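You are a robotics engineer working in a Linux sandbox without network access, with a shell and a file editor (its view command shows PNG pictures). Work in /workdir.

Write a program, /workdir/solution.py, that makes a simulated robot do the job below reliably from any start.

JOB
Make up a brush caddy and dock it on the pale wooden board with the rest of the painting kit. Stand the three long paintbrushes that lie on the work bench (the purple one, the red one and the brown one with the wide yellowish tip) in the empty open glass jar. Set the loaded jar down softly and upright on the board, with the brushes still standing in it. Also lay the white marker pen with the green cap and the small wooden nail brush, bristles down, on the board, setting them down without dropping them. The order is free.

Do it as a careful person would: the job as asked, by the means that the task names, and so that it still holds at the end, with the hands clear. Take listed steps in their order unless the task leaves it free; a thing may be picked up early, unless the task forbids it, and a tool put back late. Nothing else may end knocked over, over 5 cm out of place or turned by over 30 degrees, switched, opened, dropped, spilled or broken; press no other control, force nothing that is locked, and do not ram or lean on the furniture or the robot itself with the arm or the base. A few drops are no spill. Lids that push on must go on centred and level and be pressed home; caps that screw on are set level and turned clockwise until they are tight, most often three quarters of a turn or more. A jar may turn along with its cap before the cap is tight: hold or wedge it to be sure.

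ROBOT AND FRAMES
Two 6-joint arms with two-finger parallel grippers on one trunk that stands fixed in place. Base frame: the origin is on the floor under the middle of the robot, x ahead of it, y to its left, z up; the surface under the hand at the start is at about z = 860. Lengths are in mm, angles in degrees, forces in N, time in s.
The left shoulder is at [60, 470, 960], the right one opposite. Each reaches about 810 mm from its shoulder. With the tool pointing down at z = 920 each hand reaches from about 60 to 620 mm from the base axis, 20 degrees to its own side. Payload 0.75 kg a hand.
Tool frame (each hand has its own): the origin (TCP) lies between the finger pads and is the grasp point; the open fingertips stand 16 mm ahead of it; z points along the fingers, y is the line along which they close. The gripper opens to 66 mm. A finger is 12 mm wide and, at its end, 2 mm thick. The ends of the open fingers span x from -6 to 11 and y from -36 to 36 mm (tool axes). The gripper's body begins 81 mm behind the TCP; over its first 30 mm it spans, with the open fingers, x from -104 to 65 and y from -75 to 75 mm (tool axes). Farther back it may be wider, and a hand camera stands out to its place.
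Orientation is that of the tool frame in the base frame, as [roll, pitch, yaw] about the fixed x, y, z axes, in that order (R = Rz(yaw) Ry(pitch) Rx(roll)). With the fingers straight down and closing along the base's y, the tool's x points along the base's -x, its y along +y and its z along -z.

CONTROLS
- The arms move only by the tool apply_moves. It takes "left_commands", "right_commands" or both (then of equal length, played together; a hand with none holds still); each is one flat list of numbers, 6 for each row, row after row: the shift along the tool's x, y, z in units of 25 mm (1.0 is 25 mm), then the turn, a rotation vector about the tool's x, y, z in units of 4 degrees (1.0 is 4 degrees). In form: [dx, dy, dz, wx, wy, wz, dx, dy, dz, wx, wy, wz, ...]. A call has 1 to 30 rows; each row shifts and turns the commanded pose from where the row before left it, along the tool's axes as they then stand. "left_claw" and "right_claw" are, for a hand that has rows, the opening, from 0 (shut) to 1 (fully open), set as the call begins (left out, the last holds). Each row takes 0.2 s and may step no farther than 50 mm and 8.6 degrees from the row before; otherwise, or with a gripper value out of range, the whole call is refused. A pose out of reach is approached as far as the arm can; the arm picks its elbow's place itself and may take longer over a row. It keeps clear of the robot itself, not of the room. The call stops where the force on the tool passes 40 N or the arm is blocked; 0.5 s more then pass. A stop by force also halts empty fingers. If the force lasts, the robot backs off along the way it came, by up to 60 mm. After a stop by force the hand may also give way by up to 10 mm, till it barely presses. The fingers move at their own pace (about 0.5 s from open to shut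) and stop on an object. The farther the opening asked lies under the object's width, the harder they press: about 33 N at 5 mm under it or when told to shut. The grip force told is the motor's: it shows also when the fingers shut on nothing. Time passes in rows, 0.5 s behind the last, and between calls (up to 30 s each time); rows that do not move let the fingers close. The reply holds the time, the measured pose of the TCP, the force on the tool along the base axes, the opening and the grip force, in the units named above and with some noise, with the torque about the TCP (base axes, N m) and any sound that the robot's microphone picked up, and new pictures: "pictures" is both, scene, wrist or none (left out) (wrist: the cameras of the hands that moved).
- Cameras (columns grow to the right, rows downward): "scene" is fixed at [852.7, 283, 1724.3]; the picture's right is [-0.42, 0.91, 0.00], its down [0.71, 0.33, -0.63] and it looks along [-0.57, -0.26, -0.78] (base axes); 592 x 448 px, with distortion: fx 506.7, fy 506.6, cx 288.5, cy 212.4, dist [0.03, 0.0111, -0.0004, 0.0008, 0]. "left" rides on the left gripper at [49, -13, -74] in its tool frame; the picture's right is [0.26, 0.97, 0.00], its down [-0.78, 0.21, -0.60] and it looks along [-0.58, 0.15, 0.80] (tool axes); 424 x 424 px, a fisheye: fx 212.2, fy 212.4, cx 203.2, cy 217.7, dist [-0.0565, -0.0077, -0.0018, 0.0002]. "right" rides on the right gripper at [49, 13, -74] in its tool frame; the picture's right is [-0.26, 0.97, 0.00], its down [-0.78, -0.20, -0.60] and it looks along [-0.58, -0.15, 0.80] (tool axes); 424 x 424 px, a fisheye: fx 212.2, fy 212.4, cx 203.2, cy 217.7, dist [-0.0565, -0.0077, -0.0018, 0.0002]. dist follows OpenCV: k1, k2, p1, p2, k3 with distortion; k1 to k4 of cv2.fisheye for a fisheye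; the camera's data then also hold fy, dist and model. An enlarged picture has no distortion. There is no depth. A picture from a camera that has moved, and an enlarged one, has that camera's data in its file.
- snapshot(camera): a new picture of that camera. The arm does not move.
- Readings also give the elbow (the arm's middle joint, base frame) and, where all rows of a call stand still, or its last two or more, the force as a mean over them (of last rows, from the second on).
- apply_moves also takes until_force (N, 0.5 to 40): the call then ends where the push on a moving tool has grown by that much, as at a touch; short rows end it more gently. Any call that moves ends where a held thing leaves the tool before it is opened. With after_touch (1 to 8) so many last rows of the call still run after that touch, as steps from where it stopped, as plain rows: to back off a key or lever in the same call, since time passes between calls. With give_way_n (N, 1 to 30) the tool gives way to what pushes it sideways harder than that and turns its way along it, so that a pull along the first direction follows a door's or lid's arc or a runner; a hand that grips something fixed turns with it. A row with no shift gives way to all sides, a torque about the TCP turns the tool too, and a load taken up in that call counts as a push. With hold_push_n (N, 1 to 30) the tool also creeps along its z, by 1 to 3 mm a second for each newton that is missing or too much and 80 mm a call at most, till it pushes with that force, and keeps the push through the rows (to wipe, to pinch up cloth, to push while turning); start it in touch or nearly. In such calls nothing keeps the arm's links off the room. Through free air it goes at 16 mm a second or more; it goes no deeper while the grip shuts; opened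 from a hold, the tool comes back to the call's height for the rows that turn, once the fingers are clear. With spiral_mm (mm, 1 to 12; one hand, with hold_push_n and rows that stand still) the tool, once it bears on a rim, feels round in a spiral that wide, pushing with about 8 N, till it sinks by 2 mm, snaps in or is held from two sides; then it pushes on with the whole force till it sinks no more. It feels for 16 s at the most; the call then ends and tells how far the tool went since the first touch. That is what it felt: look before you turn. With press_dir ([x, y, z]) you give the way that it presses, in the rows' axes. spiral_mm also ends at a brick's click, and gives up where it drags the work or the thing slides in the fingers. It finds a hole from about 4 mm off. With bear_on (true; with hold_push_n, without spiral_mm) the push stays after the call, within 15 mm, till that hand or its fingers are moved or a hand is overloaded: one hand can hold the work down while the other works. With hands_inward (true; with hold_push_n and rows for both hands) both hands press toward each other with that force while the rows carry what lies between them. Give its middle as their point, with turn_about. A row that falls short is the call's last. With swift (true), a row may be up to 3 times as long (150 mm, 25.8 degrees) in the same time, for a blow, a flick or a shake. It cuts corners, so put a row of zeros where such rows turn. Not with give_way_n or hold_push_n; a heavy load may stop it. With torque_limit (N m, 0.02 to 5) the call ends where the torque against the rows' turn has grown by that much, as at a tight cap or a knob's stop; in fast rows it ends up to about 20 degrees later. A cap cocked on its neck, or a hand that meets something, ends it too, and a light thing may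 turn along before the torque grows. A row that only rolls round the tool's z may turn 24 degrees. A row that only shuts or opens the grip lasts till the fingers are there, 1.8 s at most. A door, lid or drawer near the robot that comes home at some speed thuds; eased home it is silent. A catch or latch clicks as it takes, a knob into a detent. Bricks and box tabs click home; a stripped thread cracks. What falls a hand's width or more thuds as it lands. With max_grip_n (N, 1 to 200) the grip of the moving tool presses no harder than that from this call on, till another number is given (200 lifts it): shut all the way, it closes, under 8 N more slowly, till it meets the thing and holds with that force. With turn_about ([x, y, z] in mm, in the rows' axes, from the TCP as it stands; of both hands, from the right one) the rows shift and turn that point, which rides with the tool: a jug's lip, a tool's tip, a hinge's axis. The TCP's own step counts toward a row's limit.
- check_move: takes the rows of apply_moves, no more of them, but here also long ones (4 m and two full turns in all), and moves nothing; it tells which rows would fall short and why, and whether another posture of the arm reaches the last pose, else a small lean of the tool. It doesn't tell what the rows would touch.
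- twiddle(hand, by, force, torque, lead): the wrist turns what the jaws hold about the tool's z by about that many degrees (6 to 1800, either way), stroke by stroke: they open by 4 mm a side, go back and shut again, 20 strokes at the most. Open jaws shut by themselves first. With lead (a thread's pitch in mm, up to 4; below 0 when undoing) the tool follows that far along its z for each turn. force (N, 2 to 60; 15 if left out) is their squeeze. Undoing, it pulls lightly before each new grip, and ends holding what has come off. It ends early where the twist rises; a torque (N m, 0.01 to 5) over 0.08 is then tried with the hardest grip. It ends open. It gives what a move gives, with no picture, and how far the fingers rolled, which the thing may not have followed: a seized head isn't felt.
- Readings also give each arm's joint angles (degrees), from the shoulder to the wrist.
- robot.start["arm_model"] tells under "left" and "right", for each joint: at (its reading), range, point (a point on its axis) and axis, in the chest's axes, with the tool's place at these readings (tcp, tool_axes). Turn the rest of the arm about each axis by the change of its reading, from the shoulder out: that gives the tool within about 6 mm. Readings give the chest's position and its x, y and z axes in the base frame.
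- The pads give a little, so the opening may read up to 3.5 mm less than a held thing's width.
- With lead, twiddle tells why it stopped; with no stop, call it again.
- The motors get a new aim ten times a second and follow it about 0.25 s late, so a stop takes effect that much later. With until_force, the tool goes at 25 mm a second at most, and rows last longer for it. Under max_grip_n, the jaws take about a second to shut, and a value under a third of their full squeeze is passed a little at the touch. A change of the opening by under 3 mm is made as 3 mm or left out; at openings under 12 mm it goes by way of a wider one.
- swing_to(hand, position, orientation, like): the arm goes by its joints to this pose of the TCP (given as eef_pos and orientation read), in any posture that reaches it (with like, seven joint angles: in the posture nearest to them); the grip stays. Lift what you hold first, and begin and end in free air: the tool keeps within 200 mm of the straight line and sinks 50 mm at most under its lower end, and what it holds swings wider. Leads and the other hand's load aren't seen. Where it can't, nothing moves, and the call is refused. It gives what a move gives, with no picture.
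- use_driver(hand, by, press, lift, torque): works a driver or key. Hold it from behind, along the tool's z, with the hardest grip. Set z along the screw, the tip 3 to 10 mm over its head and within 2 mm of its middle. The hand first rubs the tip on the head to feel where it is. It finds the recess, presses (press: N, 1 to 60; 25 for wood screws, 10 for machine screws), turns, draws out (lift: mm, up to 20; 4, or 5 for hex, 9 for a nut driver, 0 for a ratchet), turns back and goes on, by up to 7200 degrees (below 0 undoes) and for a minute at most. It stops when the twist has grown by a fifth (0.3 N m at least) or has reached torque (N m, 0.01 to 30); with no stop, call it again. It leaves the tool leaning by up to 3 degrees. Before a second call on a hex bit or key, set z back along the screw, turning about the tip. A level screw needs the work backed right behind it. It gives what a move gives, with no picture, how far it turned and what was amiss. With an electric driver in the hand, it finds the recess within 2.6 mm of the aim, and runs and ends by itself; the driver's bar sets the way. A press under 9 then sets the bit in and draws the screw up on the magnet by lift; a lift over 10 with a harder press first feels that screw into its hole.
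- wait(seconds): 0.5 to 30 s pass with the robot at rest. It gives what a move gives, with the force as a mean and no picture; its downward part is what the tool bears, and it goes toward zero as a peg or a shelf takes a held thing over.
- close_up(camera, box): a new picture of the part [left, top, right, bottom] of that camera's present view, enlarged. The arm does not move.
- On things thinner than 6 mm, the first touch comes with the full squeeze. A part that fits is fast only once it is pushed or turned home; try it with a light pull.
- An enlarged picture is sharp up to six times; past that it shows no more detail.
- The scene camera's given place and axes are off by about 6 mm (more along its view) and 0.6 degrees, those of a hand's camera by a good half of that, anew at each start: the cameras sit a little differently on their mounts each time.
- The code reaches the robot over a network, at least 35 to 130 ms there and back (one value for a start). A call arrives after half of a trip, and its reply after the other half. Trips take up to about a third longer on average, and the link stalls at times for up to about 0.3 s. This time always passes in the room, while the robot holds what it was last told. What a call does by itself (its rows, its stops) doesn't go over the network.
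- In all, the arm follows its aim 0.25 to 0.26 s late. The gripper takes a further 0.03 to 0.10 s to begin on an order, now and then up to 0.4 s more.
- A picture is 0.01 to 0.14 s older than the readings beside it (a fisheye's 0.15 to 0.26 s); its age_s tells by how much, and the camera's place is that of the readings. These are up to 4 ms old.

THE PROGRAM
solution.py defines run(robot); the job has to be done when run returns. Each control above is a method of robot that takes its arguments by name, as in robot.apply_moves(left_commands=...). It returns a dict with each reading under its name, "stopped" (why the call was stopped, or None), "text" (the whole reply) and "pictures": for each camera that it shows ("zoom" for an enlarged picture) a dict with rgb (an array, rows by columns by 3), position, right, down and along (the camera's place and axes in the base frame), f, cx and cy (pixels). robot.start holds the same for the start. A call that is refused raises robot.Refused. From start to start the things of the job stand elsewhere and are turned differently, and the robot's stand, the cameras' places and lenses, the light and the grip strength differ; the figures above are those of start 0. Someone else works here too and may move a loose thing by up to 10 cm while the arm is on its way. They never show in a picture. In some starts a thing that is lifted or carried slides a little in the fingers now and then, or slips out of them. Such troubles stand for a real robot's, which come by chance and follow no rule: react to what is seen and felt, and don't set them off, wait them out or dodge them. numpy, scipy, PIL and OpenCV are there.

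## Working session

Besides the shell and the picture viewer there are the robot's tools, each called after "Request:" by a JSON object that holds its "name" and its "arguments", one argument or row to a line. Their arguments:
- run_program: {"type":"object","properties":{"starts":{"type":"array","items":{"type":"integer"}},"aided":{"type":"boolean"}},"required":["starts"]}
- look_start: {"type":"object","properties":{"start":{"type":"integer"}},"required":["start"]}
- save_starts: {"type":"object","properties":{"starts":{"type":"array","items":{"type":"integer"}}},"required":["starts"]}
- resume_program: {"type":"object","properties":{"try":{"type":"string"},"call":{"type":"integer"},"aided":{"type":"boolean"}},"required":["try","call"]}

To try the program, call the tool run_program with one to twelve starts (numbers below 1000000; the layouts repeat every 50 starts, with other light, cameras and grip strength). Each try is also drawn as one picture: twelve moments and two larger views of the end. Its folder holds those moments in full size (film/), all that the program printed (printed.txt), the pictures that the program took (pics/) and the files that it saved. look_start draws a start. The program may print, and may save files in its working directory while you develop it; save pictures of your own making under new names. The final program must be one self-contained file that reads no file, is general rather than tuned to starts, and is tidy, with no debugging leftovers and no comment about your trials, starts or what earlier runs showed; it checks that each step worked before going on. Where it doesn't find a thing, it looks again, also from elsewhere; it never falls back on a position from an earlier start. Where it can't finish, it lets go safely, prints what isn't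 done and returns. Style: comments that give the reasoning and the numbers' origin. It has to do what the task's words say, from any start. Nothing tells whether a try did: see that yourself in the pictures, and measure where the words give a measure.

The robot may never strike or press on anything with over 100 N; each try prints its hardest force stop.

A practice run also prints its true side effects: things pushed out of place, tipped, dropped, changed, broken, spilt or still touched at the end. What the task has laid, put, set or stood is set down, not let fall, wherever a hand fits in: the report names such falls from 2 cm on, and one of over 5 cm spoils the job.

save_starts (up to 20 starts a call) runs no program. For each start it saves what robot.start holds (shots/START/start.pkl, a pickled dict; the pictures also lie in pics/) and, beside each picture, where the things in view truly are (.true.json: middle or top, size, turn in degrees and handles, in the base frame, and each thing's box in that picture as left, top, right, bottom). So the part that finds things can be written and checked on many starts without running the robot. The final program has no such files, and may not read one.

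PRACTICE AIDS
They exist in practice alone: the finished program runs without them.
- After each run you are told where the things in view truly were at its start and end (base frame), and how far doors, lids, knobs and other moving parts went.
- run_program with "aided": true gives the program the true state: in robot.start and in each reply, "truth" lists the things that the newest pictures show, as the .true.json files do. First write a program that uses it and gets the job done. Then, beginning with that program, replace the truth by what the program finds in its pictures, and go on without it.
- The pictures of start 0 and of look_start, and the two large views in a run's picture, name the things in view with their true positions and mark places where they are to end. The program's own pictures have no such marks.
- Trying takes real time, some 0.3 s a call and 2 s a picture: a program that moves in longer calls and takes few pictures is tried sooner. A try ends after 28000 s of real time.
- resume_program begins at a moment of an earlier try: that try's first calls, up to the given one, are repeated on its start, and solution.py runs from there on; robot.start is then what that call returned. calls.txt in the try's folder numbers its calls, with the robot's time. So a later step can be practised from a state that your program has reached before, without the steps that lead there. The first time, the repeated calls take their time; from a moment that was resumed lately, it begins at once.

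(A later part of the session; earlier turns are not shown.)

Request:
{"name": "run_program", "arguments": {
  "starts": [567,580,702,713,724,735,756,768,777,789],
  "aided": true
}}

```text
start 567: the program ran to its end; ended at 426 s after 255 calls; force stops 0; side effects: none; picture: runs/038_start567/film.png
truly, at the start (base frame, mm): purple flat brush middle [464.0, 356.0, 865.0], turned -84.0 degrees; open empty jar middle [565.0, 146.0, 903.0], turned 93.0 degrees; red flat brush middle [419.0, 185.0, 865.0], turned -176.0 degrees; wide bristle brush middle [507.0, -86.0, 865.0], turned -95.0 degrees; birch painting panel middle [352.0, 18.0, 869.0], turned -90.0 degrees; marker pen middle [307.0, 322.0, 869.0], turned 103.0 degrees; nail brush middle [375.0, -326.0, 877.0], turned -145.0 degrees; recipe card middle [380.0, -730.0, 860.0], its own corners [[338.0, -669.0, 860.0], [347.0, -796.0, 860.0], [422.0, -791.0, 860.0], [413.0, -664.0, 860.0]], 100% lying open; batch stamp middle [530.0, -670.0, 899.0], turned -90.0 degrees
truly, at the end (base frame, mm): purple flat brush middle [397.0, 73.0, 972.0], turned 7.0 degrees; open empty jar middle [373.0, 68.0, 921.0], turned 92.0 degrees; red flat brush middle [390.0, 82.0, 968.0], turned 13.0 degrees; wide bristle brush middle [394.0, 62.0, 972.0], turned 10.0 degrees; birch painting panel middle [352.0, 18.0, 869.0], turned -90.0 degrees; marker pen middle [309.0, 19.0, 887.0], turned 90.0 degrees; nail brush middle [376.0, -23.0, 895.0], turned 129.0 degrees; recipe card middle [380.0, -730.0, 860.0], its own corners [[338.0, -669.0, 860.0], [347.0, -796.0, 860.0], [422.0, -791.0, 860.0], [413.0, -664.0, 860.0]], 100% lying open; weighing dish middle [450.0, 590.0, 875.0],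 turned -90.0 degrees; pestle middle [407.0, 779.0, 954.0], turned -34.0 degrees; mortar middle [436.0, 760.0, 905.0], turned -60.0 degrees; batch stamp middle [530.0, -670.0, 899.0], turned -90.0 degrees; porcelain muller middle [585.0, 610.0, 911.0], turned -90.0 degrees
OK calls 256 cpu 61 inset [12, 2, 6] apart [19, 21, 17] | ~46 nail brush [ 13 -17   0]; ~47 nail brush [ 47 -62   0]; 47 the nail brush is not where it was; 120 regrip 35; 125 regrip 35; 150 regrip 35; 156 regrip 35; 225 tip at [ 14. -15.  14.]

start 580: the program ran to its end; ended at 323 s after 193 calls; force stops 0; side effects: none; picture: runs/038_start580/film.png
truly, at the start (base frame, mm): purple flat brush middle [418.0, 233.0, 865.0], turned -88.0 degrees; open empty jar middle [414.0, 36.0, 903.0], turned 116.0 degrees; red flat brush middle [309.0, 324.0, 865.0], turned -68.0 degrees; wide bristle brush middle [427.0, -178.0, 865.0], turned 70.0 degrees; birch painting panel middle [278.0, -1.0, 869.0], turned -93.0 degrees; marker pen middle [202.0, 275.0, 869.0], turned 95.0 degrees; nail brush middle [316.0, -198.0, 877.0], turned 175.0 degrees; red pigment jar middle [582.0, -83.0, 917.0], turned -90.0 degrees; red-stained jar lid middle [547.0, 13.0, 865.0], turned 90.0 degrees; lilac tissue middle [549.0, -203.0, 860.0], its own corners [[527.0, -126.0, 860.0], [476.0, -234.0, 860.0], [571.0, -279.0, 860.0], [622.0, -171.0, 860.0]], 100% lying open; pencil middle [571.0, -142.0, 863.0], turned 157.0 degrees; pigment spoon middle [550.0, 275.0, 867.0], turned 5.0 degrees; white tissue middle [547.0, -224.0, 861.0], its own corners [[518.0, -150.0, 861.0], [477.0, -262.0, 860.0], [575.0, -298.0, 860.0], [616.0, -186.0, 862.0]], 100% lying open; violet pigment jar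 middle [620.0, -8.0, 917.0], turned -90.0 degrees; navy jar lid middle [584.0, 131.0, 865.0], turned -90.0 degrees; ochre pigment jar middle [644.0, -128.0, 918.0], turned -90.0 degrees
truly, at the end (base frame, mm): purple flat brush middle [315.0, 40.0, 977.0], turned -11.0 degrees; open empty jar middle [301.0, 45.0, 921.0], turned 116.0 degrees; red flat brush middle [322.0, 42.0, 967.0], turned -18.0 degrees; wide bristle brush middle [318.0, 31.0, 972.0], turned -11.0 degrees; birch painting panel middle [278.0, -1.0, 869.0], turned -93.0 degrees; marker pen middle [232.0, 4.0, 887.0], turned 82.0 degrees; nail brush middle [289.0, -37.0, 895.0], turned -50.0 degrees; weighing dish middle [350.0, 590.0, 875.0], turned -90.0 degrees; pestle middle [307.0, 779.0, 954.0], turned -34.0 degrees; recipe card middle [280.0, -730.0, 860.0], its own corners [[238.0, -669.0, 860.0], [247.0, -796.0, 860.0], [322.0, -791.0, 860.0], [313.0, -664.0, 860.0]], 100% lying open; mortar middle [336.0, 760.0, 905.0], turned -60.0 degrees; batch stamp middle [430.0, -670.0, 899.0], turned -90.0 degrees; porcelain muller middle [485.0, 610.0, 911.0], turned -90.0 degrees; ink pad middle [330.0, -900.0, 868.0], turned -90.0 degrees
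truly, parts that move: right hot plate heat dial turns from 210 (shut) to 0 (open) degrees: 210 at the start, 210 to 210 on the way, 210 at the end
OK calls 194 cpu 43 inset [3, 11, 9] apart [10, 20, 15] | 59 regrip 35; 64 regrip 35

start 702: the program ran to its end; ended at 385 s after 225 calls; force stops 0; side effects: none; picture: runs/038_start702/film.png
truly, at the start (base frame, mm): purple flat brush middle [390.0, 170.0, 865.0], turned -90.0 degrees; open empty jar middle [430.0, -33.0, 903.0], turned 177.0 degrees; red flat brush middle [314.0, 240.0, 865.0], turned 107.0 degrees; wide bristle brush middle [446.0, -183.0, 865.0], turned 90.0 degrees; birch painting panel middle [283.0, -49.0, 869.0], turned -104.0 degrees; marker pen middle [259.0, 87.0, 869.0], turned -172.0 degrees; nail brush middle [311.0, -335.0, 877.0], turned 175.0 degrees; red-stained jar lid middle [547.0, -88.0, 865.0], turned 90.0 degrees; red pigment jar middle [582.0, -183.0, 917.0], turned -90.0 degrees; pigment spoon middle [550.0, 175.0, 867.0], turned 5.0 degrees; navy jar lid middle [584.0, 31.0, 865.0], turned -90.0 degrees; violet pigment jar middle [620.0, -108.0, 917.0], turned -90.0 degrees; pencil middle [571.0, -242.0, 863.0], turned 157.0 degrees; lilac tissue middle [549.0, -303.0, 860.0], its own corners [[527.0, -226.0, 860.0], [476.0, -335.0, 860.0], [571.0, -379.0, 860.0], [622.0, -271.0, 860.0]], 100% lying open; white tissue middle [547.0, -324.0, 861.0], its own corners [[518.0, -250.0, 861.0], [477.0, -362.0, 860.0], [575.0, -398.0, 860.0], [616.0, -286.0, 862.0]], 100% lying open; granite grinding slab middle [565.0, 335.0, 870.0], turned -87.0 degrees
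truly, at the end (base frame, mm): purple flat brush middle [340.0, -1.0, 974.0], turned -1.0 degrees; open empty jar middle [317.0, -9.0, 921.0], turned 177.0 degrees; red flat brush middle [337.0, -11.0, 966.0], turned -6.0 degrees; wide bristle brush middle [334.0, -22.0, 971.0], turned -14.0 degrees; birch painting panel middle [283.0, -49.0, 869.0], turned -104.0 degrees; marker pen middle [241.0, -44.0, 887.0], turned -103.0 degrees; nail brush middle [290.0, -88.0, 895.0], turned -64.0 degrees; mortar middle [336.0, 660.0, 905.0], turned -60.0 degrees; weighing dish middle [350.0, 490.0, 875.0], turned -90.0 degrees; recipe card middle [280.0, -830.0, 860.0], its own corners [[238.0, -769.0, 860.0], [246.0, -896.0, 860.0], [322.0, -891.0, 860.0], [313.0, -764.0, 860.0]], 100% lying open; porcelain muller middle [485.0, 510.0, 911.0], turned -90.0 degrees
truly, parts that move: right hot plate heat dial turns from 210 (shut) to 0 (open) degrees: 210 at the start, 210 to 210 on the way, 210 at the end; left hot plate heat dial turns from 210 (shut) to 0 (open) degrees: 210 at the start, 210 to 210 on the way, 210 at the end
OK calls 226 cpu 61 inset [12, 9, 8] apart [8, 22, 13] | 30 regrip 35; 35 regrip 35

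start 713: the program ran to its end; ended at 400 s after 237 calls; force stops 0; side effects: none; picture: runs/038_start713/film.png
truly, at the start (base frame, mm): purple flat brush middle [590.0, 203.0, 865.0], turned 5.0 degrees; open empty jar middle [552.0, 59.0, 903.0], turned -39.0 degrees; red flat brush middle [425.0, 397.0, 865.0], turned 155.0 degrees; wide bristle brush middle [495.0, -194.0, 865.0], turned -74.0 degrees; birch painting panel middle [421.0, 34.0, 869.0], turned 94.0 degrees; marker pen middle [308.0, 286.0, 869.0], turned 88.0 degrees; nail brush middle [384.0, -244.0, 877.0], turned 22.0 degrees
truly, at the end (base frame, mm): purple flat brush middle [465.0, 1.0, 974.0], turned 1.0 degrees; open empty jar middle [442.0, -6.0, 921.0], turned -40.0 degrees; red flat brush middle [463.0, -9.0, 967.0], turned -7.0 degrees; wide bristle brush middle [461.0, -19.0, 971.0], turned -12.0 degrees; birch painting panel middle [419.0, 34.0, 869.0], turned 94.0 degrees; marker pen middle [380.0, 44.0, 887.0], turned 92.0 degrees; nail brush middle [444.0, 88.0, 895.0], turned -128.0 degrees; recipe card middle [380.0, -730.0, 860.0], its own corners [[338.0, -669.0, 860.0], [346.0, -796.0, 860.0], [422.0, -791.0, 860.0], [413.0, -664.0, 860.0]], 100% lying open; weighing dish middle [450.0, 590.0, 875.0], turned -90.0 degrees; pestle middle [407.0, 779.0, 954.0], turned -34.0 degrees; mortar middle [436.0, 760.0, 905.0], turned -60.0 degrees; batch stamp middle [530.0, -670.0, 899.0], turned -90.0 degrees
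truly, parts that move: right hot plate heat dial turns from 210 (shut) to 0 (open) degrees: 210 at the start, 210 to 210 on the way, 210 at the end
OK calls 238 cpu 56 inset [9, -4, 11] apart [17, 18, 18] | ~20 marker pen [ 28 -55   0]; 21 the marker is not where it was; 94 regrip 36; 99 regrip 35; 219 regrip 54

start 724: the program ran to its end; ended at 309 s after 182 calls; force stops 0; side effects: none; picture: runs/038_start724/film.png
truly, at the start (base frame, mm): purple flat brush middle [401.0, 180.0, 865.0], turned -76.0 degrees; open empty jar middle [428.0, -32.0, 903.0], turned 152.0 degrees; red flat brush middle [305.0, 198.0, 865.0], turned 83.0 degrees; wide bristle brush middle [349.0, -321.0, 865.0], turned 100.0 degrees; birch painting panel middle [265.0, -89.0, 869.0], turned 2.0 degrees; marker pen middle [218.0, 197.0, 869.0], turned -87.0 degrees; nail brush middle [246.0, -245.0, 877.0], turned -90.0 degrees; red-stained jar lid middle [547.0, -88.0, 865.0], turned 90.0 degrees; red pigment jar middle [582.0, -183.0, 917.0], turned -90.0 degrees; navy jar lid middle [584.0, 31.0, 865.0], turned -90.0 degrees; pigment spoon middle [550.0, 175.0, 867.0], turned 5.0 degrees; violet pigment jar middle [620.0, -108.0, 917.0], turned -90.0 degrees; pencil middle [571.0, -242.0, 863.0], turned 157.0 degrees; lilac tissue middle [549.0, -303.0, 860.0], its own corners [[527.0, -226.0, 860.0], [476.0, -335.0, 860.0], [571.0, -379.0, 860.0], [622.0, -271.0, 860.0]], 100% lying open; white tissue middle [547.0, -324.0, 861.0], its own corners [[518.0, -250.0, 861.0], [477.0, -362.0, 860.0], [575.0, -398.0, 860.0], [616.0, -286.0, 862.0]], 100% lying open; dried dye root middle [656.0, -233.0, 951.0], turned -115.0 degrees
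truly, at the end (base frame, mm): purple flat brush middle [328.0, -107.0, 978.0], turned 1.0 degrees; open empty jar middle [314.0, -111.0, 921.0], turned 153.0 degrees; red flat brush middle [332.0, -101.0, 969.0], turned 1.0 degrees; wide bristle brush middle [335.0, -113.0, 970.0], turned 3.0 degrees; birch painting panel middle [265.0, -89.0, 869.0], turned 2.0 degrees; marker pen middle [266.0, -42.0, 887.0], turned 179.0 degrees; nail brush middle [229.0, -105.0, 895.0], turned 41.0 degrees; pestle middle [307.0, 679.0, 954.0], turned -34.0 degrees; mortar middle [336.0, 660.0, 905.0], turned -60.0 degrees; weighing dish middle [350.0, 490.0, 875.0], turned -90.0 degrees; recipe card middle [280.0, -830.0, 860.0], its own corners [[238.0, -769.0, 860.0], [246.0, -896.0, 860.0], [322.0, -891.0, 860.0], [313.0, -764.0, 860.0]], 100% lying open; porcelain muller middle [485.0, 510.0, 911.0], turned -90.0 degrees; batch stamp middle [430.0, -770.0, 899.0], turned -90.0 degrees
truly, parts that move: right hot plate heat dial turns from 210 (shut) to 0 (open) degrees: 210 at the start, 210 to 210 on the way, 210 at the end
OK calls 183 cpu 42 inset [5, 10, 8] apart [13, 24, 12] | 56 regrip 35; 62 regrip 35

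start 735: the program ran to its end; ended at 328 s after 197 calls; force stops 0; side effects: none; picture: runs/038_start735/film.png
truly, at the start (base frame, mm): purple flat brush middle [439.0, 334.0, 865.0], turned 100.0 degrees; open empty jar middle [478.0, 48.0, 903.0], turned -124.0 degrees; red flat brush middle [388.0, 358.0, 865.0], turned 92.0 degrees; wide bristle brush middle [440.0, -220.0, 865.0], turned -90.0 degrees; birch painting panel middle [323.0, -76.0, 869.0], turned 81.0 degrees; marker pen middle [269.0, 197.0, 869.0], turned 118.0 degrees; nail brush middle [281.0, -281.0, 877.0], turned 5.0 degrees; red-stained jar lid middle [597.0, -38.0, 865.0], turned 90.0 degrees; red pigment jar middle [632.0, -133.0, 917.0], turned -90.0 degrees
truly, at the end (base frame, mm): purple flat brush middle [374.0, -37.0, 972.0], turned 2.0 degrees; open empty jar middle [350.0, -37.0, 921.0], turned -125.0 degrees; red flat brush middle [369.0, -27.0, 968.0], turned 8.0 degrees; wide bristle brush middle [370.0, -47.0, 972.0], turned -1.0 degrees; birch painting panel middle [323.0, -76.0, 869.0], turned 81.0 degrees; marker pen middle [276.0, -64.0, 887.0], turned -99.0 degrees; nail brush middle [333.0, -117.0, 895.0], turned -61.0 degrees; weighing dish middle [400.0, 540.0, 875.0], turned -90.0 degrees; recipe card middle [330.0, -780.0, 860.0], its own corners [[288.0, -719.0, 860.0], [296.0, -846.0, 860.0], [372.0, -841.0, 860.0], [363.0, -714.0, 860.0]], 100% lying open; batch stamp middle [480.0, -720.0, 899.0], turned -90.0 degrees; porcelain muller middle [535.0, 560.0, 911.0], turned -90.0 degrees
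OK calls 198 cpu 46 inset [7, 7, 11] apart [18, 27, 9] | 38 touch marker foot 877; 55 regrip 35; 62 regrip 35; ~70 wide brist [-26 -49   0]; 70 the brown brush is not where it was

start 756: the program ran to its end; ended at 321 s after 193 calls; force stops 0; side effects: none; picture: runs/038_start756/film.png
truly, at the start (base frame, mm): purple flat brush middle [428.0, 353.0, 865.0], turned 95.0 degrees; open empty jar middle [447.0, 108.0, 903.0], turned -108.0 degrees; red flat brush middle [350.0, 270.0, 865.0], turned -90.0 degrees; wide bristle brush middle [466.0, -112.0, 865.0], turned -63.0 degrees; birch painting panel middle [298.0, 34.0, 869.0], turned -80.0 degrees; marker pen middle [302.0, 226.0, 869.0], turned -100.0 degrees; nail brush middle [326.0, -177.0, 877.0], turned -24.0 degrees; batch stamp middle [480.0, -670.0, 899.0], turned -90.0 degrees; recipe card middle [330.0, -730.0, 860.0], its own corners [[288.0, -669.0, 860.0], [297.0, -796.0, 860.0], [372.0, -791.0, 860.0], [363.0, -664.0, 860.0]], 100% lying open; pigment spoon middle [600.0, 275.0, 867.0], turned 5.0 degrees
truly, at the end (base frame, mm): purple flat brush middle [339.0, 81.0, 972.0], turned -7.0 degrees; open empty jar middle [315.0, 83.0, 921.0], turned -116.0 degrees; red flat brush middle [335.0, 92.0, 968.0], turned 1.0 degrees; wide bristle brush middle [335.0, 72.0, 973.0], turned 2.0 degrees; birch painting panel middle [301.0, 34.0, 869.0], turned -80.0 degrees; marker pen middle [254.0, 24.0, 887.0], turned 100.0 degrees; nail brush middle [321.0, 1.0, 895.0], turned 140.0 degrees; weighing dish middle [400.0, 590.0, 875.0], turned -90.0 degrees; recipe card middle [330.0, -730.0, 860.0], its own corners [[288.0, -669.0, 860.0], [297.0, -796.0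, 860.0], [372.0, -791.0, 860.0], [363.0, -664.0, 860.0]], 100% lying open; pestle middle [357.0, 779.0, 954.0], turned -34.0 degrees; mortar middle [386.0, 760.0, 905.0], turned -60.0 degrees; batch stamp middle [480.0, -670.0, 899.0], turned -90.0 degrees; porcelain muller middle [535.0, 610.0, 911.0], turned -90.0 degrees; ink pad middle [380.0, -900.0, 868.0], turned -90.0 degrees
OK calls 194 cpu 46 inset [7, 11, 9] apart [12, 26, 12] | 56 regrip 35; 63 regrip 35; 156 tip at [  1. -15.  16.]; 175 regrip 54

start 768: the program ran to its end; ended at 320 s after 182 calls; force stops 0; side effects: none; picture: runs/038_start768/film.png
truly, at the start (base frame, mm): purple flat brush middle [432.0, 239.0, 865.0], turned -90.0 degrees; open empty jar middle [526.0, 18.0, 903.0], turned -40.0 degrees; red flat brush middle [352.0, 273.0, 865.0], turned 77.0 degrees; wide bristle brush middle [439.0, -319.0, 865.0], turned -93.0 degrees; birch painting panel middle [341.0, -95.0, 869.0], turned -141.0 degrees; marker pen middle [325.0, 110.0, 869.0], turned -28.0 degrees; nail brush middle [299.0, -278.0, 877.0], turned -77.0 degrees; red-stained jar lid middle [597.0, -88.0, 865.0], turned 90.0 degrees; red pigment jar middle [632.0, -183.0, 917.0], turned -90.0 degrees; pigment spoon middle [600.0, 175.0, 867.0], turned 5.0 degrees
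truly, at the end (base frame, mm): purple flat brush middle [413.0, -78.0, 972.0], turned 3.0 degrees; open empty jar middle [390.0, -80.0, 921.0], turned -40.0 degrees; red flat brush middle [408.0, -68.0, 968.0], turned 7.0 degrees; wide bristle brush middle [410.0, -88.0, 972.0], turned 7.0 degrees; birch painting panel middle [339.0, -92.0, 869.0], turned -141.0 degrees; marker pen middle [314.0, -61.0, 887.0], turned 44.0 degrees; nail brush middle [323.0, -132.0, 895.0], turned 78.0 degrees; pestle middle [357.0, 679.0, 954.0], turned -34.0 degrees; mortar middle [386.0, 660.0, 905.0], turned -60.0 degrees; weighing dish middle [400.0, 490.0, 875.0], turned -90.0 degrees; recipe card middle [330.0, -830.0, 860.0], its own corners [[288.0, -769.0, 860.0], [296.0, -896.0, 860.0], [372.0, -891.0, 860.0], [363.0, -764.0, 860.0]], 100% lying open; porcelain muller middle [535.0, 510.0, 911.0], turned -90.0 degrees; batch stamp middle [480.0, -770.0, 899.0], turned -90.0 degrees
truly, parts that move: right hot plate heat dial turns from 210 (shut) to 0 (open) degrees: 210 at the start, 210 to 210 on the way, 210 at the end
OK calls 183 cpu 44 inset [10, 5, 9] apart [10, 22, 12] | 56 regrip 35; 62 regrip 35

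start 777: the program ran to its end; ended at 523 s after 324 calls; force stops 0; side effects: none; picture: runs/038_start777/film.png
truly, at the start (base frame, mm): purple flat brush middle [440.0, 170.0, 865.0], turned -90.0 degrees; open empty jar middle [547.0, 68.0, 903.0], turned 178.0 degrees; red flat brush middle [349.0, 207.0, 865.0], turned 70.0 degrees; wide bristle brush middle [446.0, -286.0, 865.0], turned 94.0 degrees; birch painting panel middle [368.0, -49.0, 869.0], turned -161.0 degrees; marker pen middle [277.0, 135.0, 869.0], turned 88.0 degrees; nail brush middle [304.0, -202.0, 877.0], turned 177.0 degrees; red-stained jar lid middle [597.0, -88.0, 865.0], turned 90.0 degrees; red pigment jar middle [632.0, -183.0, 917.0], turned -90.0 degrees
truly, at the end (base frame, mm): purple flat brush middle [447.0, -56.0, 974.0], turned -20.0 degrees; open empty jar middle [423.0, -56.0, 921.0], turned 147.0 degrees; red flat brush middle [442.0, -65.0, 967.0], turned -26.0 degrees; wide bristle brush middle [433.0, -62.0, 975.0], turned 5.0 degrees; birch painting panel middle [370.0, -52.0, 869.0], turned -161.0 degrees; marker pen middle [355.0, -11.0, 887.0], turned -158.0 degrees; nail brush middle [337.0, -80.0, 895.0], turned 60.0 degrees; pestle middle [357.0, 679.0, 954.0], turned -34.0 degrees; mortar middle [386.0, 660.0, 905.0], turned -60.0 degrees; weighing dish middle [400.0, 490.0, 875.0], turned -90.0 degrees; recipe card middle [330.0, -830.0, 860.0], its own corners [[288.0, -769.0, 860.0], [296.0, -896.0, 860.0], [372.0, -891.0, 860.0], [363.0, -764.0, 860.0]], 100% lying open; porcelain muller middle [535.0, 510.0, 911.0], turned -90.0 degrees
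truly, parts that move: right hot plate heat dial turns from 210 (shut) to 0 (open) degrees: 210 at the start, 210 to 210 on the way, 210 at the end
OK calls 325 cpu 72 inset [8, 7, 8] apart [8, 23, 18] | 61 regrip 35; 66 regrip 35; 90 regrip 35; 213 regrip 35; 230 regrip 35; 235 regrip 35; 258 regrip 35; 281 regrip 35; 324 Not in place: nail brush

start 789: the program ran to its end; ended at 383 s after 225 calls; force stops 0; side effects: none; picture: runs/038_start789/film.png
truly, at the start (base frame, mm): purple flat brush middle [453.0, 378.0, 865.0], turned -97.0 degrees; open empty jar middle [539.0, 127.0, 903.0], turned -40.0 degrees; red flat brush middle [354.0, 242.0, 865.0], turned -84.0 degrees; wide bristle brush middle [480.0, -256.0, 865.0], turned 88.0 degrees; birch painting panel middle [309.0, -10.0, 869.0], turned -180.0 degrees; marker pen middle [251.0, 201.0, 869.0], turned 95.0 degrees; nail brush middle [301.0, -199.0, 877.0], turned 179.0 degrees; batch stamp middle [480.0, -670.0, 899.0], turned -90.0 degrees; recipe card middle [330.0, -730.0, 860.0], its own corners [[288.0, -669.0, 860.0], [297.0, -796.0, 860.0], [372.0, -791.0, 860.0], [363.0, -664.0, 860.0]], 100% lying open; pigment spoon middle [600.0, 275.0, 867.0], turned 5.0 degrees; navy jar lid middle [634.0, 131.0, 865.0], turned -90.0 degrees
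truly, at the end (base frame, mm): purple flat brush middle [379.0, -45.0, 973.0], turned -24.0 degrees; open empty jar middle [358.0, -34.0, 921.0], turned -60.0 degrees; red flat brush middle [379.0, -34.0, 968.0], turned -18.0 degrees; wide bristle brush middle [372.0, -52.0, 973.0], turned -20.0 degrees; birch painting panel middle [309.0, -10.0, 869.0], turned -180.0 degrees; marker pen middle [312.0, 31.0, 887.0], turned -1.0 degrees; nail brush middle [271.0, -29.0, 895.0], turned -141.0 degrees; weighing dish middle [400.0, 590.0, 875.0], turned -90.0 degrees; recipe card middle [330.0, -730.0, 860.0], its own corners [[288.0, -669.0, 860.0], [297.0, -796.0, 860.0], [372.0, -791.0, 860.0], [363.0, -664.0, 860.0]], 100% lying open; pestle middle [357.0, 779.0, 954.0], turned -34.0 degrees; mortar middle [386.0, 760.0, 905.0], turned -60.0 degrees; batch stamp middle [480.0, -670.0, 899.0], turned -90.0 degrees; porcelain muller middle [535.0, 610.0, 911.0], turned -90.0 degrees; ink pad middle [380.0, -900.0, 868.0], turned -90.0 degrees
truly, parts that move: right hot plate heat dial turns from 210 (shut) to 0 (open) degrees: 210 at the start, 210 to 210 on the way, 210 at the end
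OK calls 226 cpu 54 inset [13, 7, 7] apart [11, 21, 16] | 58 regrip 35; 64 regrip 35; ~99 red flat b [-48  32   0]; 100 the red brush is not where it was
```

```bash
cd /workdir && grep -nE "nail|load_error|scan|roomiest|in_the_way|touch_down|set_down|Looking" runs/038_start777/trace.txt | cut -c1-190 | head -90; echo; grep -E "gauge|fit_tip|aim_at_jar" runs/038_start567/trace.txt | cut -c1-200 | tail -8
```

```text
7:  14 inspect -> <nail brush [ 294.  -197.5  860. ] y-4 s0.93 err [-10.    4.5] -1> 
13:  19 in_the_way -> None 
17:  25 touch_down -> True z 873.6 gap 41.4 F [0.4, 0.3, 9.2]
23:  27 roomiest -> 14.60 <marker [344.7  -0.9 878. ] y19 s0.00 err [  62.7 -135.9] -68> 
25:33 set_down   <marker [344.7  -0.9 878. ] y199 s0.00 err [ -5.3 -14.9] -3> [339.5  -2.7 890.9] 
26:  33 scan -> <marker [345.7  14.1 902.1] y202 s0.43 err [-4.3  0.1] 0> 
27:  33 load_error -> [ 1. 15.  0.] 
28:  37 touch_down -> True z 894.6 gap 15.7 F [1.8, -6.4, 8.5] ([344.0, 3.0, 887.0], -157.0, 14, [876.0, 898.0])
29:  38 scan -> <marker [335.7   8.1 878. ] y202 s0.49 err [-8.3  5.1] -1> 
30:  38 load_error -> [-9.  9.  0.] 
31:  44 touch_down -> True z 894.7 gap 15.7 F [3.8, -11.5, 10.6] ([353.0, -8.0, 887.0], -158.0, 14, [876.0, 899.0])
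34:  50 in_the_way -> None 
35:51 pick   <right nail brush az0 t0 r0>
36:  51 home_in -> <nail brush [ 305.1 -196.3  860. ] y-5 s0.92 err [1.1 5.7] -2> 
37:  52 home_in -> <nail brush [ 303.1 -196.1  860. ] y-6 s0.89 err [-0.9  5.9] -3> 
40:57 bring_to_board   <right nail brush az0 t0 r0> 
41:  56 roomiest -> 10.51 <nail brush [329.  -74.5 878. ] y-121 s0.00 err [ 24.  127.5] 62> 
43:61 set_down   <nail brush [329.  -74.5 878. ] y-121 s0.00 err [-4.   8.5] -4> [329.  -74.5 910. ] 
45:  61 scan -> <board [370.5 -47.  859.2] y15 s0.26 err [0.5 5. ] -4> 
46:  61 load_error -> [-9.6  0.8  0. ] 
47:  65 touch_down -> True z 911.9 gap 35.0 F [0.5, -0.4, 7.2] ([340.0, -82.0, 897.0], 62.0, 3, [878.0, 916.0])
49:  66 scan -> <board [370.5 -45.5 861.8] y15 s0.30 err [0.5 6.5] -4> 
50:  66 load_error -> [-2.3  0.7  0. ] 
52:  71 inspect -> <nail brush [340.  -83.5 878. ] y-118 s0.52 err [-1.  -2.5] -1> 
54:  72 in_the_way -> None 
55:73 pick   <right nail brush az0 t0 r0>
56:  73 home_in -> <nail brush [343.9 -74.2 878. ] y-118 s0.55 err [2.9 6.8] -1> 
57:  74 home_in -> <nail brush [340.7 -73.7 878. ] y-118 s0.61 err [-0.3  7.3] -1> 
60:80 bring_to_board   <right nail brush az0 t0 r0> 
61:  79 roomiest -> 11.15 <nail brush [327.  -74.5 878. ] y-121 s0.00 err [-14.    7.5] -5> 
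63:85 set_down   <nail brush [327.  -74.5 878. ] y-121 s0.00 err [-3.   6.5] -2> [327.  -74.5 907.5] 
65:  85 scan -> <board [370.5 -47.  857.7] y15 s0.27 err [0.5 5. ] -4> 
66:  85 load_error -> [-10.8   2.8   0. ] 
67:  89 touch_down -> True z 907.6 gap 35.3 F [2.8, 4.8, 6.9] ([338.0, -80.0, 895.0], 61.0, 0, [878.0, 912.0])
69:  90 scan -> <board [370.5 -47.  857.6] y15 s0.30 err [0.5 5. ] -4> 
70:  90 load_error -> [-2.6  4.2  0. ] 
72:  95 inspect -> <nail brush [338.  -83.5 878. ] y-120 s0.54 err [ 0.  -3.5] -1> 
73:  95 in_the_way -> None 
80:  102 touch_down -> True z 874.6 gap 33.0 F [1.2, 0.2, 8.4]
84:  110 touch_down -> True z 993.1 gap 8.4 F [1.1, -3.3, 8.9] ([411.0, 118.0, 957.0], 14.0, 87, [860.0, 1054.0])
102:  125 in_the_way -> None 
109:  131 touch_down -> True z 876.0 gap 33.9 F [0.7, -1.5, 8.9]
113:  141 touch_down -> True z 974.2 gap 8.4 F [2.1, -0.7, 8.0] ([410.0, 121.0, 963.0], 20.0, 85, [859.0, 1066.0])
140:  165 in_the_way -> None 
147:  171 touch_down -> True z 877.2 gap 33.9 F [3.2, -0.6, 10.4]
151:  180 touch_down -> True z 978.7 gap 9.2 F [-1.6, -5.0, 8.1] ([444.0, 125.0, 959.0], 63.0, 84, [859.0, 1059.0])
177:  195 in_the_way -> None 
178:196 pick   <right nail brush az0 t0 r0>
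179:  196 home_in -> <nail brush [341.4 -71.6 878. ] y-120 s0.59 err [3.4 8.4] -1> 
180:  197 home_in -> <nail brush [338.2 -73.2 878. ] y-120 s0.62 err [0.2 6.8] -1> 
183:203 bring_to_board   <right nail brush az0 t0 r0> 
184:  202 roomiest -> 11.15 <nail brush [327.  -74.5 878. ] y-121 s0.00 err [-13.    5.5] -3> 
186:208 set_down   <nail brush [327.  -74.5 878. ] y-121 s0.00 err [-1.   8.5] -2> [327.  -74.5 910. ] 
188:  208 scan -> <board [370.5 -47.  859.4] y15 s0.25 err [0.5 5. ] -4> 
189:  208 load_error -> [-12.2   1.2   0. ] 
190:  212 touch_down -> True z 910.0 gap 35.3 F [3.6, 3.5, 8.7] ([336.0, -80.0, 895.0], 61.0, 0, [878.0, 912.0])
192:  213 scan -> <board [370.5 -45.5 860. ] y15 s0.30 err [0.5 6.5] -4> 
193:  213 load_error -> [-4.   3.3  0. ] 
195:  218 inspect -> <nail brush [336.  -83.5 878. ] y-120 s0.54 err [ 0.  -3.5] -1> 
208:  218 in_the_way -> None 
209:219 pick   <right nail brush az0 t0 r0>
210:  219 home_in -> <nail brush [339.3 -73.9 878. ] y-120 s0.55 err [3.3 6.1] -1> 
211:  220 home_in -> <nail brush [335.7 -74.1 878. ] y-120 s0.61 err [-0.3  5.9] -1> 
214:225 bring_to_board   <right nail brush az0 t0 r0> 
215:  224 roomiest -> 11.15 <nail brush [327.  -74.5 878. ] y-121 s0.00 err [-9.   6.5] -3> 
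217:230 set_down   <nail brush [327.  -74.5 878. ] y-121 s0.00 err [-1.   8.5] -2> [327.  -74.5 911.6] 
219:  230 scan -> <board [370.5 -47.  860.9] y15 s0.24 err [0.5 5. ] -4> 
220:  230 load_error -> [-12.3   0.1   0. ] 
221:  234 touch_down -> True z 911.4 gap 35.3 F [2.0, 4.0, 10.2] ([337.0, -80.0, 895.0], 61.0, 0, [878.0, 912.0])
223:  235 scan -> <board [370.5 -45.5 861.4] y15 s0.29 err [0.5 6.5] -4> 
224:  235 load_error -> [-3.7  1.8  0. ] 
226:  240 inspect -> <nail brush [337.  -83.5 878. ] y-120 s0.54 err [ 0.  -3.5] -1> 
239:  240 in_the_way -> None 
240:241 pick   <right nail brush az0 t0 r0>
241:  241 home_in -> <nail brush [341.3 -72.1 878. ] y-120 s0.59 err [4.3 7.9] -1> 
242:  242 home_in -> <nail brush [337.2 -73.2 878. ] y-120 s0.63 err [0.2 6.8] -1> 
245:248 bring_to_board   <right nail brush az0 t0 r0> 
246:  247 roomiest -> 11.15 <nail brush [327.  -74.5 878. ] y-121 s0.00 err [-12.    6.5] -3> 
248:253 set_down   <nail brush [327.  -74.5 878. ] y-121 s0.00 err [-2.   6.5] -2> [327.  -74.5 908.7] 
250:  253 scan -> <board [370.5 -47.  858.8] y15 s0.26 err [0.5 5. ] -4> 
251:  253 load_error -> [-11.    2.2   0. ] 
252:  257 touch_down -> True z 908.6 gap 35.3 F [1.8, 3.2, 6.7] ([338.0, -81.0, 895.0], 61.0, 0, [878.0, 912.0])
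254:  258 scan -> <board [370.5 -47.  858.6] y15 s0.28 err [0.5 5. ] -4> 
255:  258 load_error -> [-3.3  3.4  0. ] 
257:  263 inspect -> <nail brush [337.  -83.5 878. ] y-120 s0.55 err [-1.  -2.5] -1> 
270:  263 in_the_way -> None 
271:264 pick   <right nail brush az0 t0 r0>
272:  264 home_in -> <nail brush [340.8 -73.  878. ] y-120 s0.58 err [2.8 8. ] -1> 
273:  265 home_in -> <nail brush [336.7 -74.1 878. ] y-120 s0.61 err [-1.3  6.9] -1> 
276:271 bring_to_board   <right nail brush az0 t0 r0> 

  102 aim_at_jar ->  true tip rel rim [-3.5  9.  13.9]
  207 fit_tip -> [3.8 7.5 0. ] 0.99 
  208 gauge -> [ 3.8  7.5 13.2] True 
  212 fit_tip -> [  2.1 -11.2   0. ] 0.54 
  217 fit_tip -> [-13.3  -4.2   0. ] 0.66 
  223 fit_tip -> [-14.4  -4.2   0. ] 0.86 
  225 fit_tip -> [ 3.1 -0.5  0. ] 0.53 
  225 aim_at_jar ->  true tip rel rim [ 14.4 -15.3  14.1]
```

```bash
cd /workdir && for d in runs/038_*; do echo == $d; awk '/bring_to_board.*nail brush/{f=1} f&&/survey/{f=0} f&&/(scan|load_error|touch_down|roomiest)/{print}' $d/trace.txt | cut -c1-150 | head -7; done | grep -v 777 | head -70
```

```text
== runs/038_start567
  115 roomiest -> 12.92 <nail brush [368.7 -22.2 878. ] y-49 s0.00 err [-64.3 380.8] -73> 
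  120 scan -> <board [357.5  35.5 855.7] y93 s0.36 err [ 5.5 17.5] 3> 
  120 load_error -> [ -8.3 -18.3   0. ] 
  124 touch_down -> True z 912.1 gap 35.0 F [13.0, 12.2, 16.1] ([382.0, -8.0, 895.0], 130.0, 0, [878.0, 912.0])
  125 scan -> <board [360.5  28.  862.5] y93 s0.27 err [ 8.5 10. ] 3> 
  125 load_error -> [-0.5  9.5  0. ] 
  131 touch_down -> True z 912.4 gap 35.0 F [16.4, 16.1, 8.3] ([384.0, -17.0, 895.0], 130.0, 0, [878.0, 912.0])
== runs/038_start580
  54 roomiest -> 14.83 <nail brush [283.9 -32.4 878. ] y-53 s0.00 err [-30.1 167.6] -47> 
  59 scan -> <board [278.   12.5 857.7] y85 s0.39 err [ 0.  13.5] -2> 
  59 load_error -> [-4.2 -5.6  0. ] 
  63 touch_down -> True z 915.6 gap 35.2 F [2.1, 1.6, 7.4] ([290.0, -37.0, 897.0], -50.0, 5, [877.0, 917.0])
  64 scan -> <board [276.5  11.  865.8] y85 s0.36 err [-1.5 12. ] -2> 
  64 load_error -> [-0.8  2.2  0. ] 
== runs/038_start702
  25 roomiest -> 13.26 <nail brush [288.3 -93.2 878. ] y-64 s0.00 err [-24.7 240.8] -59> 
  30 scan -> <board [282.  -50.5 857. ] y76 s0.30 err [-1.  -1.5] 0> 
  30 load_error -> [-1.4 -0.7  0. ] 
  34 touch_down -> True z 908.6 gap 34.9 F [-0.6, -0.3, 7.9] ([291.0, -88.0, 895.0], -64.0, 0, [878.0, 912.0])
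  35 scan -> <board [282.  -50.5 858.6] y76 s0.37 err [-1.  -1.5] 0> 
  35 load_error -> [0.7 1.3 0. ] 
== runs/038_start713
  89 roomiest -> 11.89 <nail brush [434.9  81.9 878. ] y235 s0.00 err [ 55.9 330.9] 55> 
  94 scan -> <board [426.   22.5 859.6] y97 s0.14 err [  8.  -11.5] 3> 
  94 load_error -> [-0.  0.  0.] 
  98 touch_down -> True z 907.1 gap 35.0 F [1.4, 4.0, 7.7] ([447.0, 86.0, 897.0], -128.0, 8, [877.0, 916.0])
  99 scan -> <board [418.5  75.  858.7] y99 s0.11 err [ 0.5 41. ] 5> 
  99 load_error -> [ 0. -0.  0.] 
== runs/038_start724
  51 roomiest -> 13.04 <nail brush [ 225.8 -104.7  878. ] y-139 s0.00 err [-23.2 138.3] -49> 
  56 scan -> <board [259.5 -81.5 858.6] y1 s0.25 err [-5.5  7.5] -1> 
  56 load_error -> [ 6.1 -6.2  0. ] 
  61 touch_down -> True z 913.5 gap 35.1 F [-1.2, -2.2, 6.5] ([229.0, -105.0, 898.0], 42.0, 4, [877.0, 918.0])
  62 scan -> <board [259.5 -81.5 863.4] y1 s0.34 err [-5.5  7.5] -1> 
  62 load_error -> [3.5 0.5 0. ] 
== runs/038_start735
  50 roomiest -> 13.44 <nail brush [ 327.3 -120.   878. ] y-60 s0.00 err [ 46.3 163. ] -64> 
  55 scan -> <board [324.5 -79.5 859.1] y82 s0.34 err [ 1.5 -3.5] 1> 
  55 load_error -> [-7.9 -0.4  0. ] 
  61 touch_down -> True z 909.0 gap 35.0 F [-1.2, -1.6, 6.1] ([333.0, -117.0, 895.0], -61.0, 1, [878.0, 912.0])
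  62 scan -> <board [323. -78. 859.] y82 s0.30 err [ 0. -2.] 1> 
  62 load_error -> [ 1.7 -1.5  0. ] 
== runs/038_start756
  50 roomiest -> 13.73 <nail brush [319.5 -10.2 878. ] y-41 s0.00 err [ -7.5 166.8] -18> 
  56 scan -> <board [302.   30.5 857.9] y97 s0.23 err [ 1.  -3.5] -3> 
  56 load_error -> [-2.  -5.6  0. ] 
  62 touch_down -> True z 908.0 gap 35.1 F [7.6, 13.6, 7.1] ([321.0, 1.0, 895.0], 140.0, 1, [878.0, 913.0])
  63 scan -> <board [302.   30.5 857.7] y97 s0.27 err [ 1.  -3.5] -3> 
  63 load_error -> [1.  0.7 0. ] 
== runs/038_start768
  51 roomiest -> 12.41 <nail brush [ 317.7 -131.7  878. ] y-101 s0.00 err [ 16.7 144.3] -24> 
  56 scan -> <board [340.  -89.5 857.3] y39 s0.25 err [1.  2.5] 0> 
  56 load_error -> [-3.6 -4.   0. ] 
  61 touch_down -> True z 908.3 gap 35.0 F [1.0, 2.4, 8.1] ([323.0, -132.0, 895.0], 78.0, 2, [878.0, 913.0])
  62 scan -> <board [340.  -89.5 858.3] y39 s0.31 err [1.  2.5] 0> 
  62 load_error -> [ 0.5 -0.9  0. ] 
  56 roomiest -> 10.51 <nail brush [329.  -74.5 878. ] y-121 s0.00 err [ 24.  127.5] 62> 
  61 scan -> <board [370.5 -47.  859.2] y15 s0.26 err [0.5 5. ] -4> 
  61 load_error -> [-9.6  0.8  0. ] 
  65 touch_down -> True z 911.9 gap 35.0 F [0.5, -0.4, 7.2] ([340.0, -82.0, 897.0], 62.0, 3, [878.0, 916.0])
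  66 scan -> <board [370.5 -45.5 861.8] y15 s0.30 err [0.5 6.5] -4> 
  66 load_error -> [-2.3  0.7  0. ] 
  79 roomiest -> 11.15 <nail brush [327.  -74.5 878. ] y-121 s0.00 err [-14.    7.5] -5> 
== runs/038_start789
  53 roomiest -> 11.70 <nail brush [270.7 -38.8 878. ] y-141 s0.00 err [-31.3 158.2] 40> 
  58 scan -> <board [299.  -15.  857.9] y-1 s0.21 err [-10.  -5.] -1> 
  58 load_error -> [13.  -4.9  0. ] 
  63 touch_down -> True z 909.3 gap 35.2 F [-1.9, -3.9, 5.6] ([271.0, -29.0, 895.0], -141.0, 2, [878.0, 913.0])
  64 scan -> <board [303.5 -16.5 859.3] y-1 s0.18 err [-5.5 -6.5] -1> 
```

```bash
cd /workdir && grep -hE "inspect -> <board" runs/038_*/trace.txt | cut -c1-120; sed -n 1,12p runs/038_start777/trace.txt | cut -c1-150; tail -9 runs/038_start777/trace.txt
```

```text
  12 inspect -> <board [350.   17.5 860. ] y91 s0.65 err [-2.  -0.5] 1> 
  12 inspect -> <board [272.    6.5 860. ] y87 s0.92 err [-6.   7.5] 0> 
  12 inspect -> <board [280.5 -52.  860. ] y76 s0.83 err [-2.5 -3. ] 0> 
  12 inspect -> <board [418.5  40.5 860. ] y95 s0.97 err [-2.5  6.5] 1> 
  12 inspect -> <board [265.5 -86.  860. ] y1 s0.86 err [0.5 3. ] -1> 
  12 inspect -> <board [318.5 -79.5 860. ] y80 s0.82 err [-4.5 -3.5] -1> 
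  12 inspect -> <board [297.5  24.5 860. ] y99 s0.80 err [-0.5 -9.5] -1> 
  12 inspect -> <board [335.5 -92.5 860. ] y39 s0.91 err [-5.5  2.5] 0> 
  12 inspect -> <board [357.  -42.5 860. ] y19 s0.94 err [-11.    6.5] 0> 
  12 inspect -> <board [311.  -19.5 860. ] y-1 s0.82 err [ 2.  -9.5] -1> 
1 calibrate 
  5 fit_fingers -> [3.5 4.2 0. ] 0.86 
  9 fit_fingers -> [  4.2 -16.1   0. ] 0.87 
11 survey 
  12 inspect -> <board [357.  -42.5 860. ] y19 s0.94 err [-11.    6.5] 0> 
  13 inspect -> <jar [537.1  74.2 860. ] y0 s0.59 err [-9.9  6.2] 0> 
  14 inspect -> <nail brush [ 294.  -197.5  860. ] y-4 s0.93 err [-10.    4.5] -1> 
  15 inspect -> <marker [262.5 142.  860. ] y88 s0.87 err [-14.5   7. ] 0> 
  16 inspect -> <brown brush [ 440.  -282.5  860. ] y94 s1.17 err [-6.   3.5] 0 lead 0.59> 
  17 inspect -> <red brush [338.5 215.5 860. ] y69 s1.12 err [-10.5   8.5] -1 lead 0.45> 
  18 inspect -> <red brush [338.5 215.5 860. ] y69 s1.12 err [-10.5   8.5] -1 lead 0.45> 
  19 inspect -> <purple brush [432. 173. 860.] y271 s1.02 err [-8.  3.] 1 lead 0.34> 
Not in place: nail brush
END calls 325 cpu 72
    purple brush ([447.0, -56.0, 974.0], -20.0, 63, [880.0, 1068.0])
    red brush ([442.0, -65.0, 967.0], -26.0, 75, [879.0, 1054.0])
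    brown brush ([433.0, -62.0, 975.0], 5.0, 68, [881.0, 1070.0])
    marker ([355.0, -11.0, 887.0], -158.0, 18, [876.0, 899.0])
    nail brush ([337.0, -80.0, 895.0], 60.0, 0, [878.0, 912.0])
    board ([370.0, -52.0, 869.0], -161.0, 0, [860.0, 878.0])
    jar ([423.0, -56.0, 921.0], 147.0, 0, [878.0, 964.0])
```

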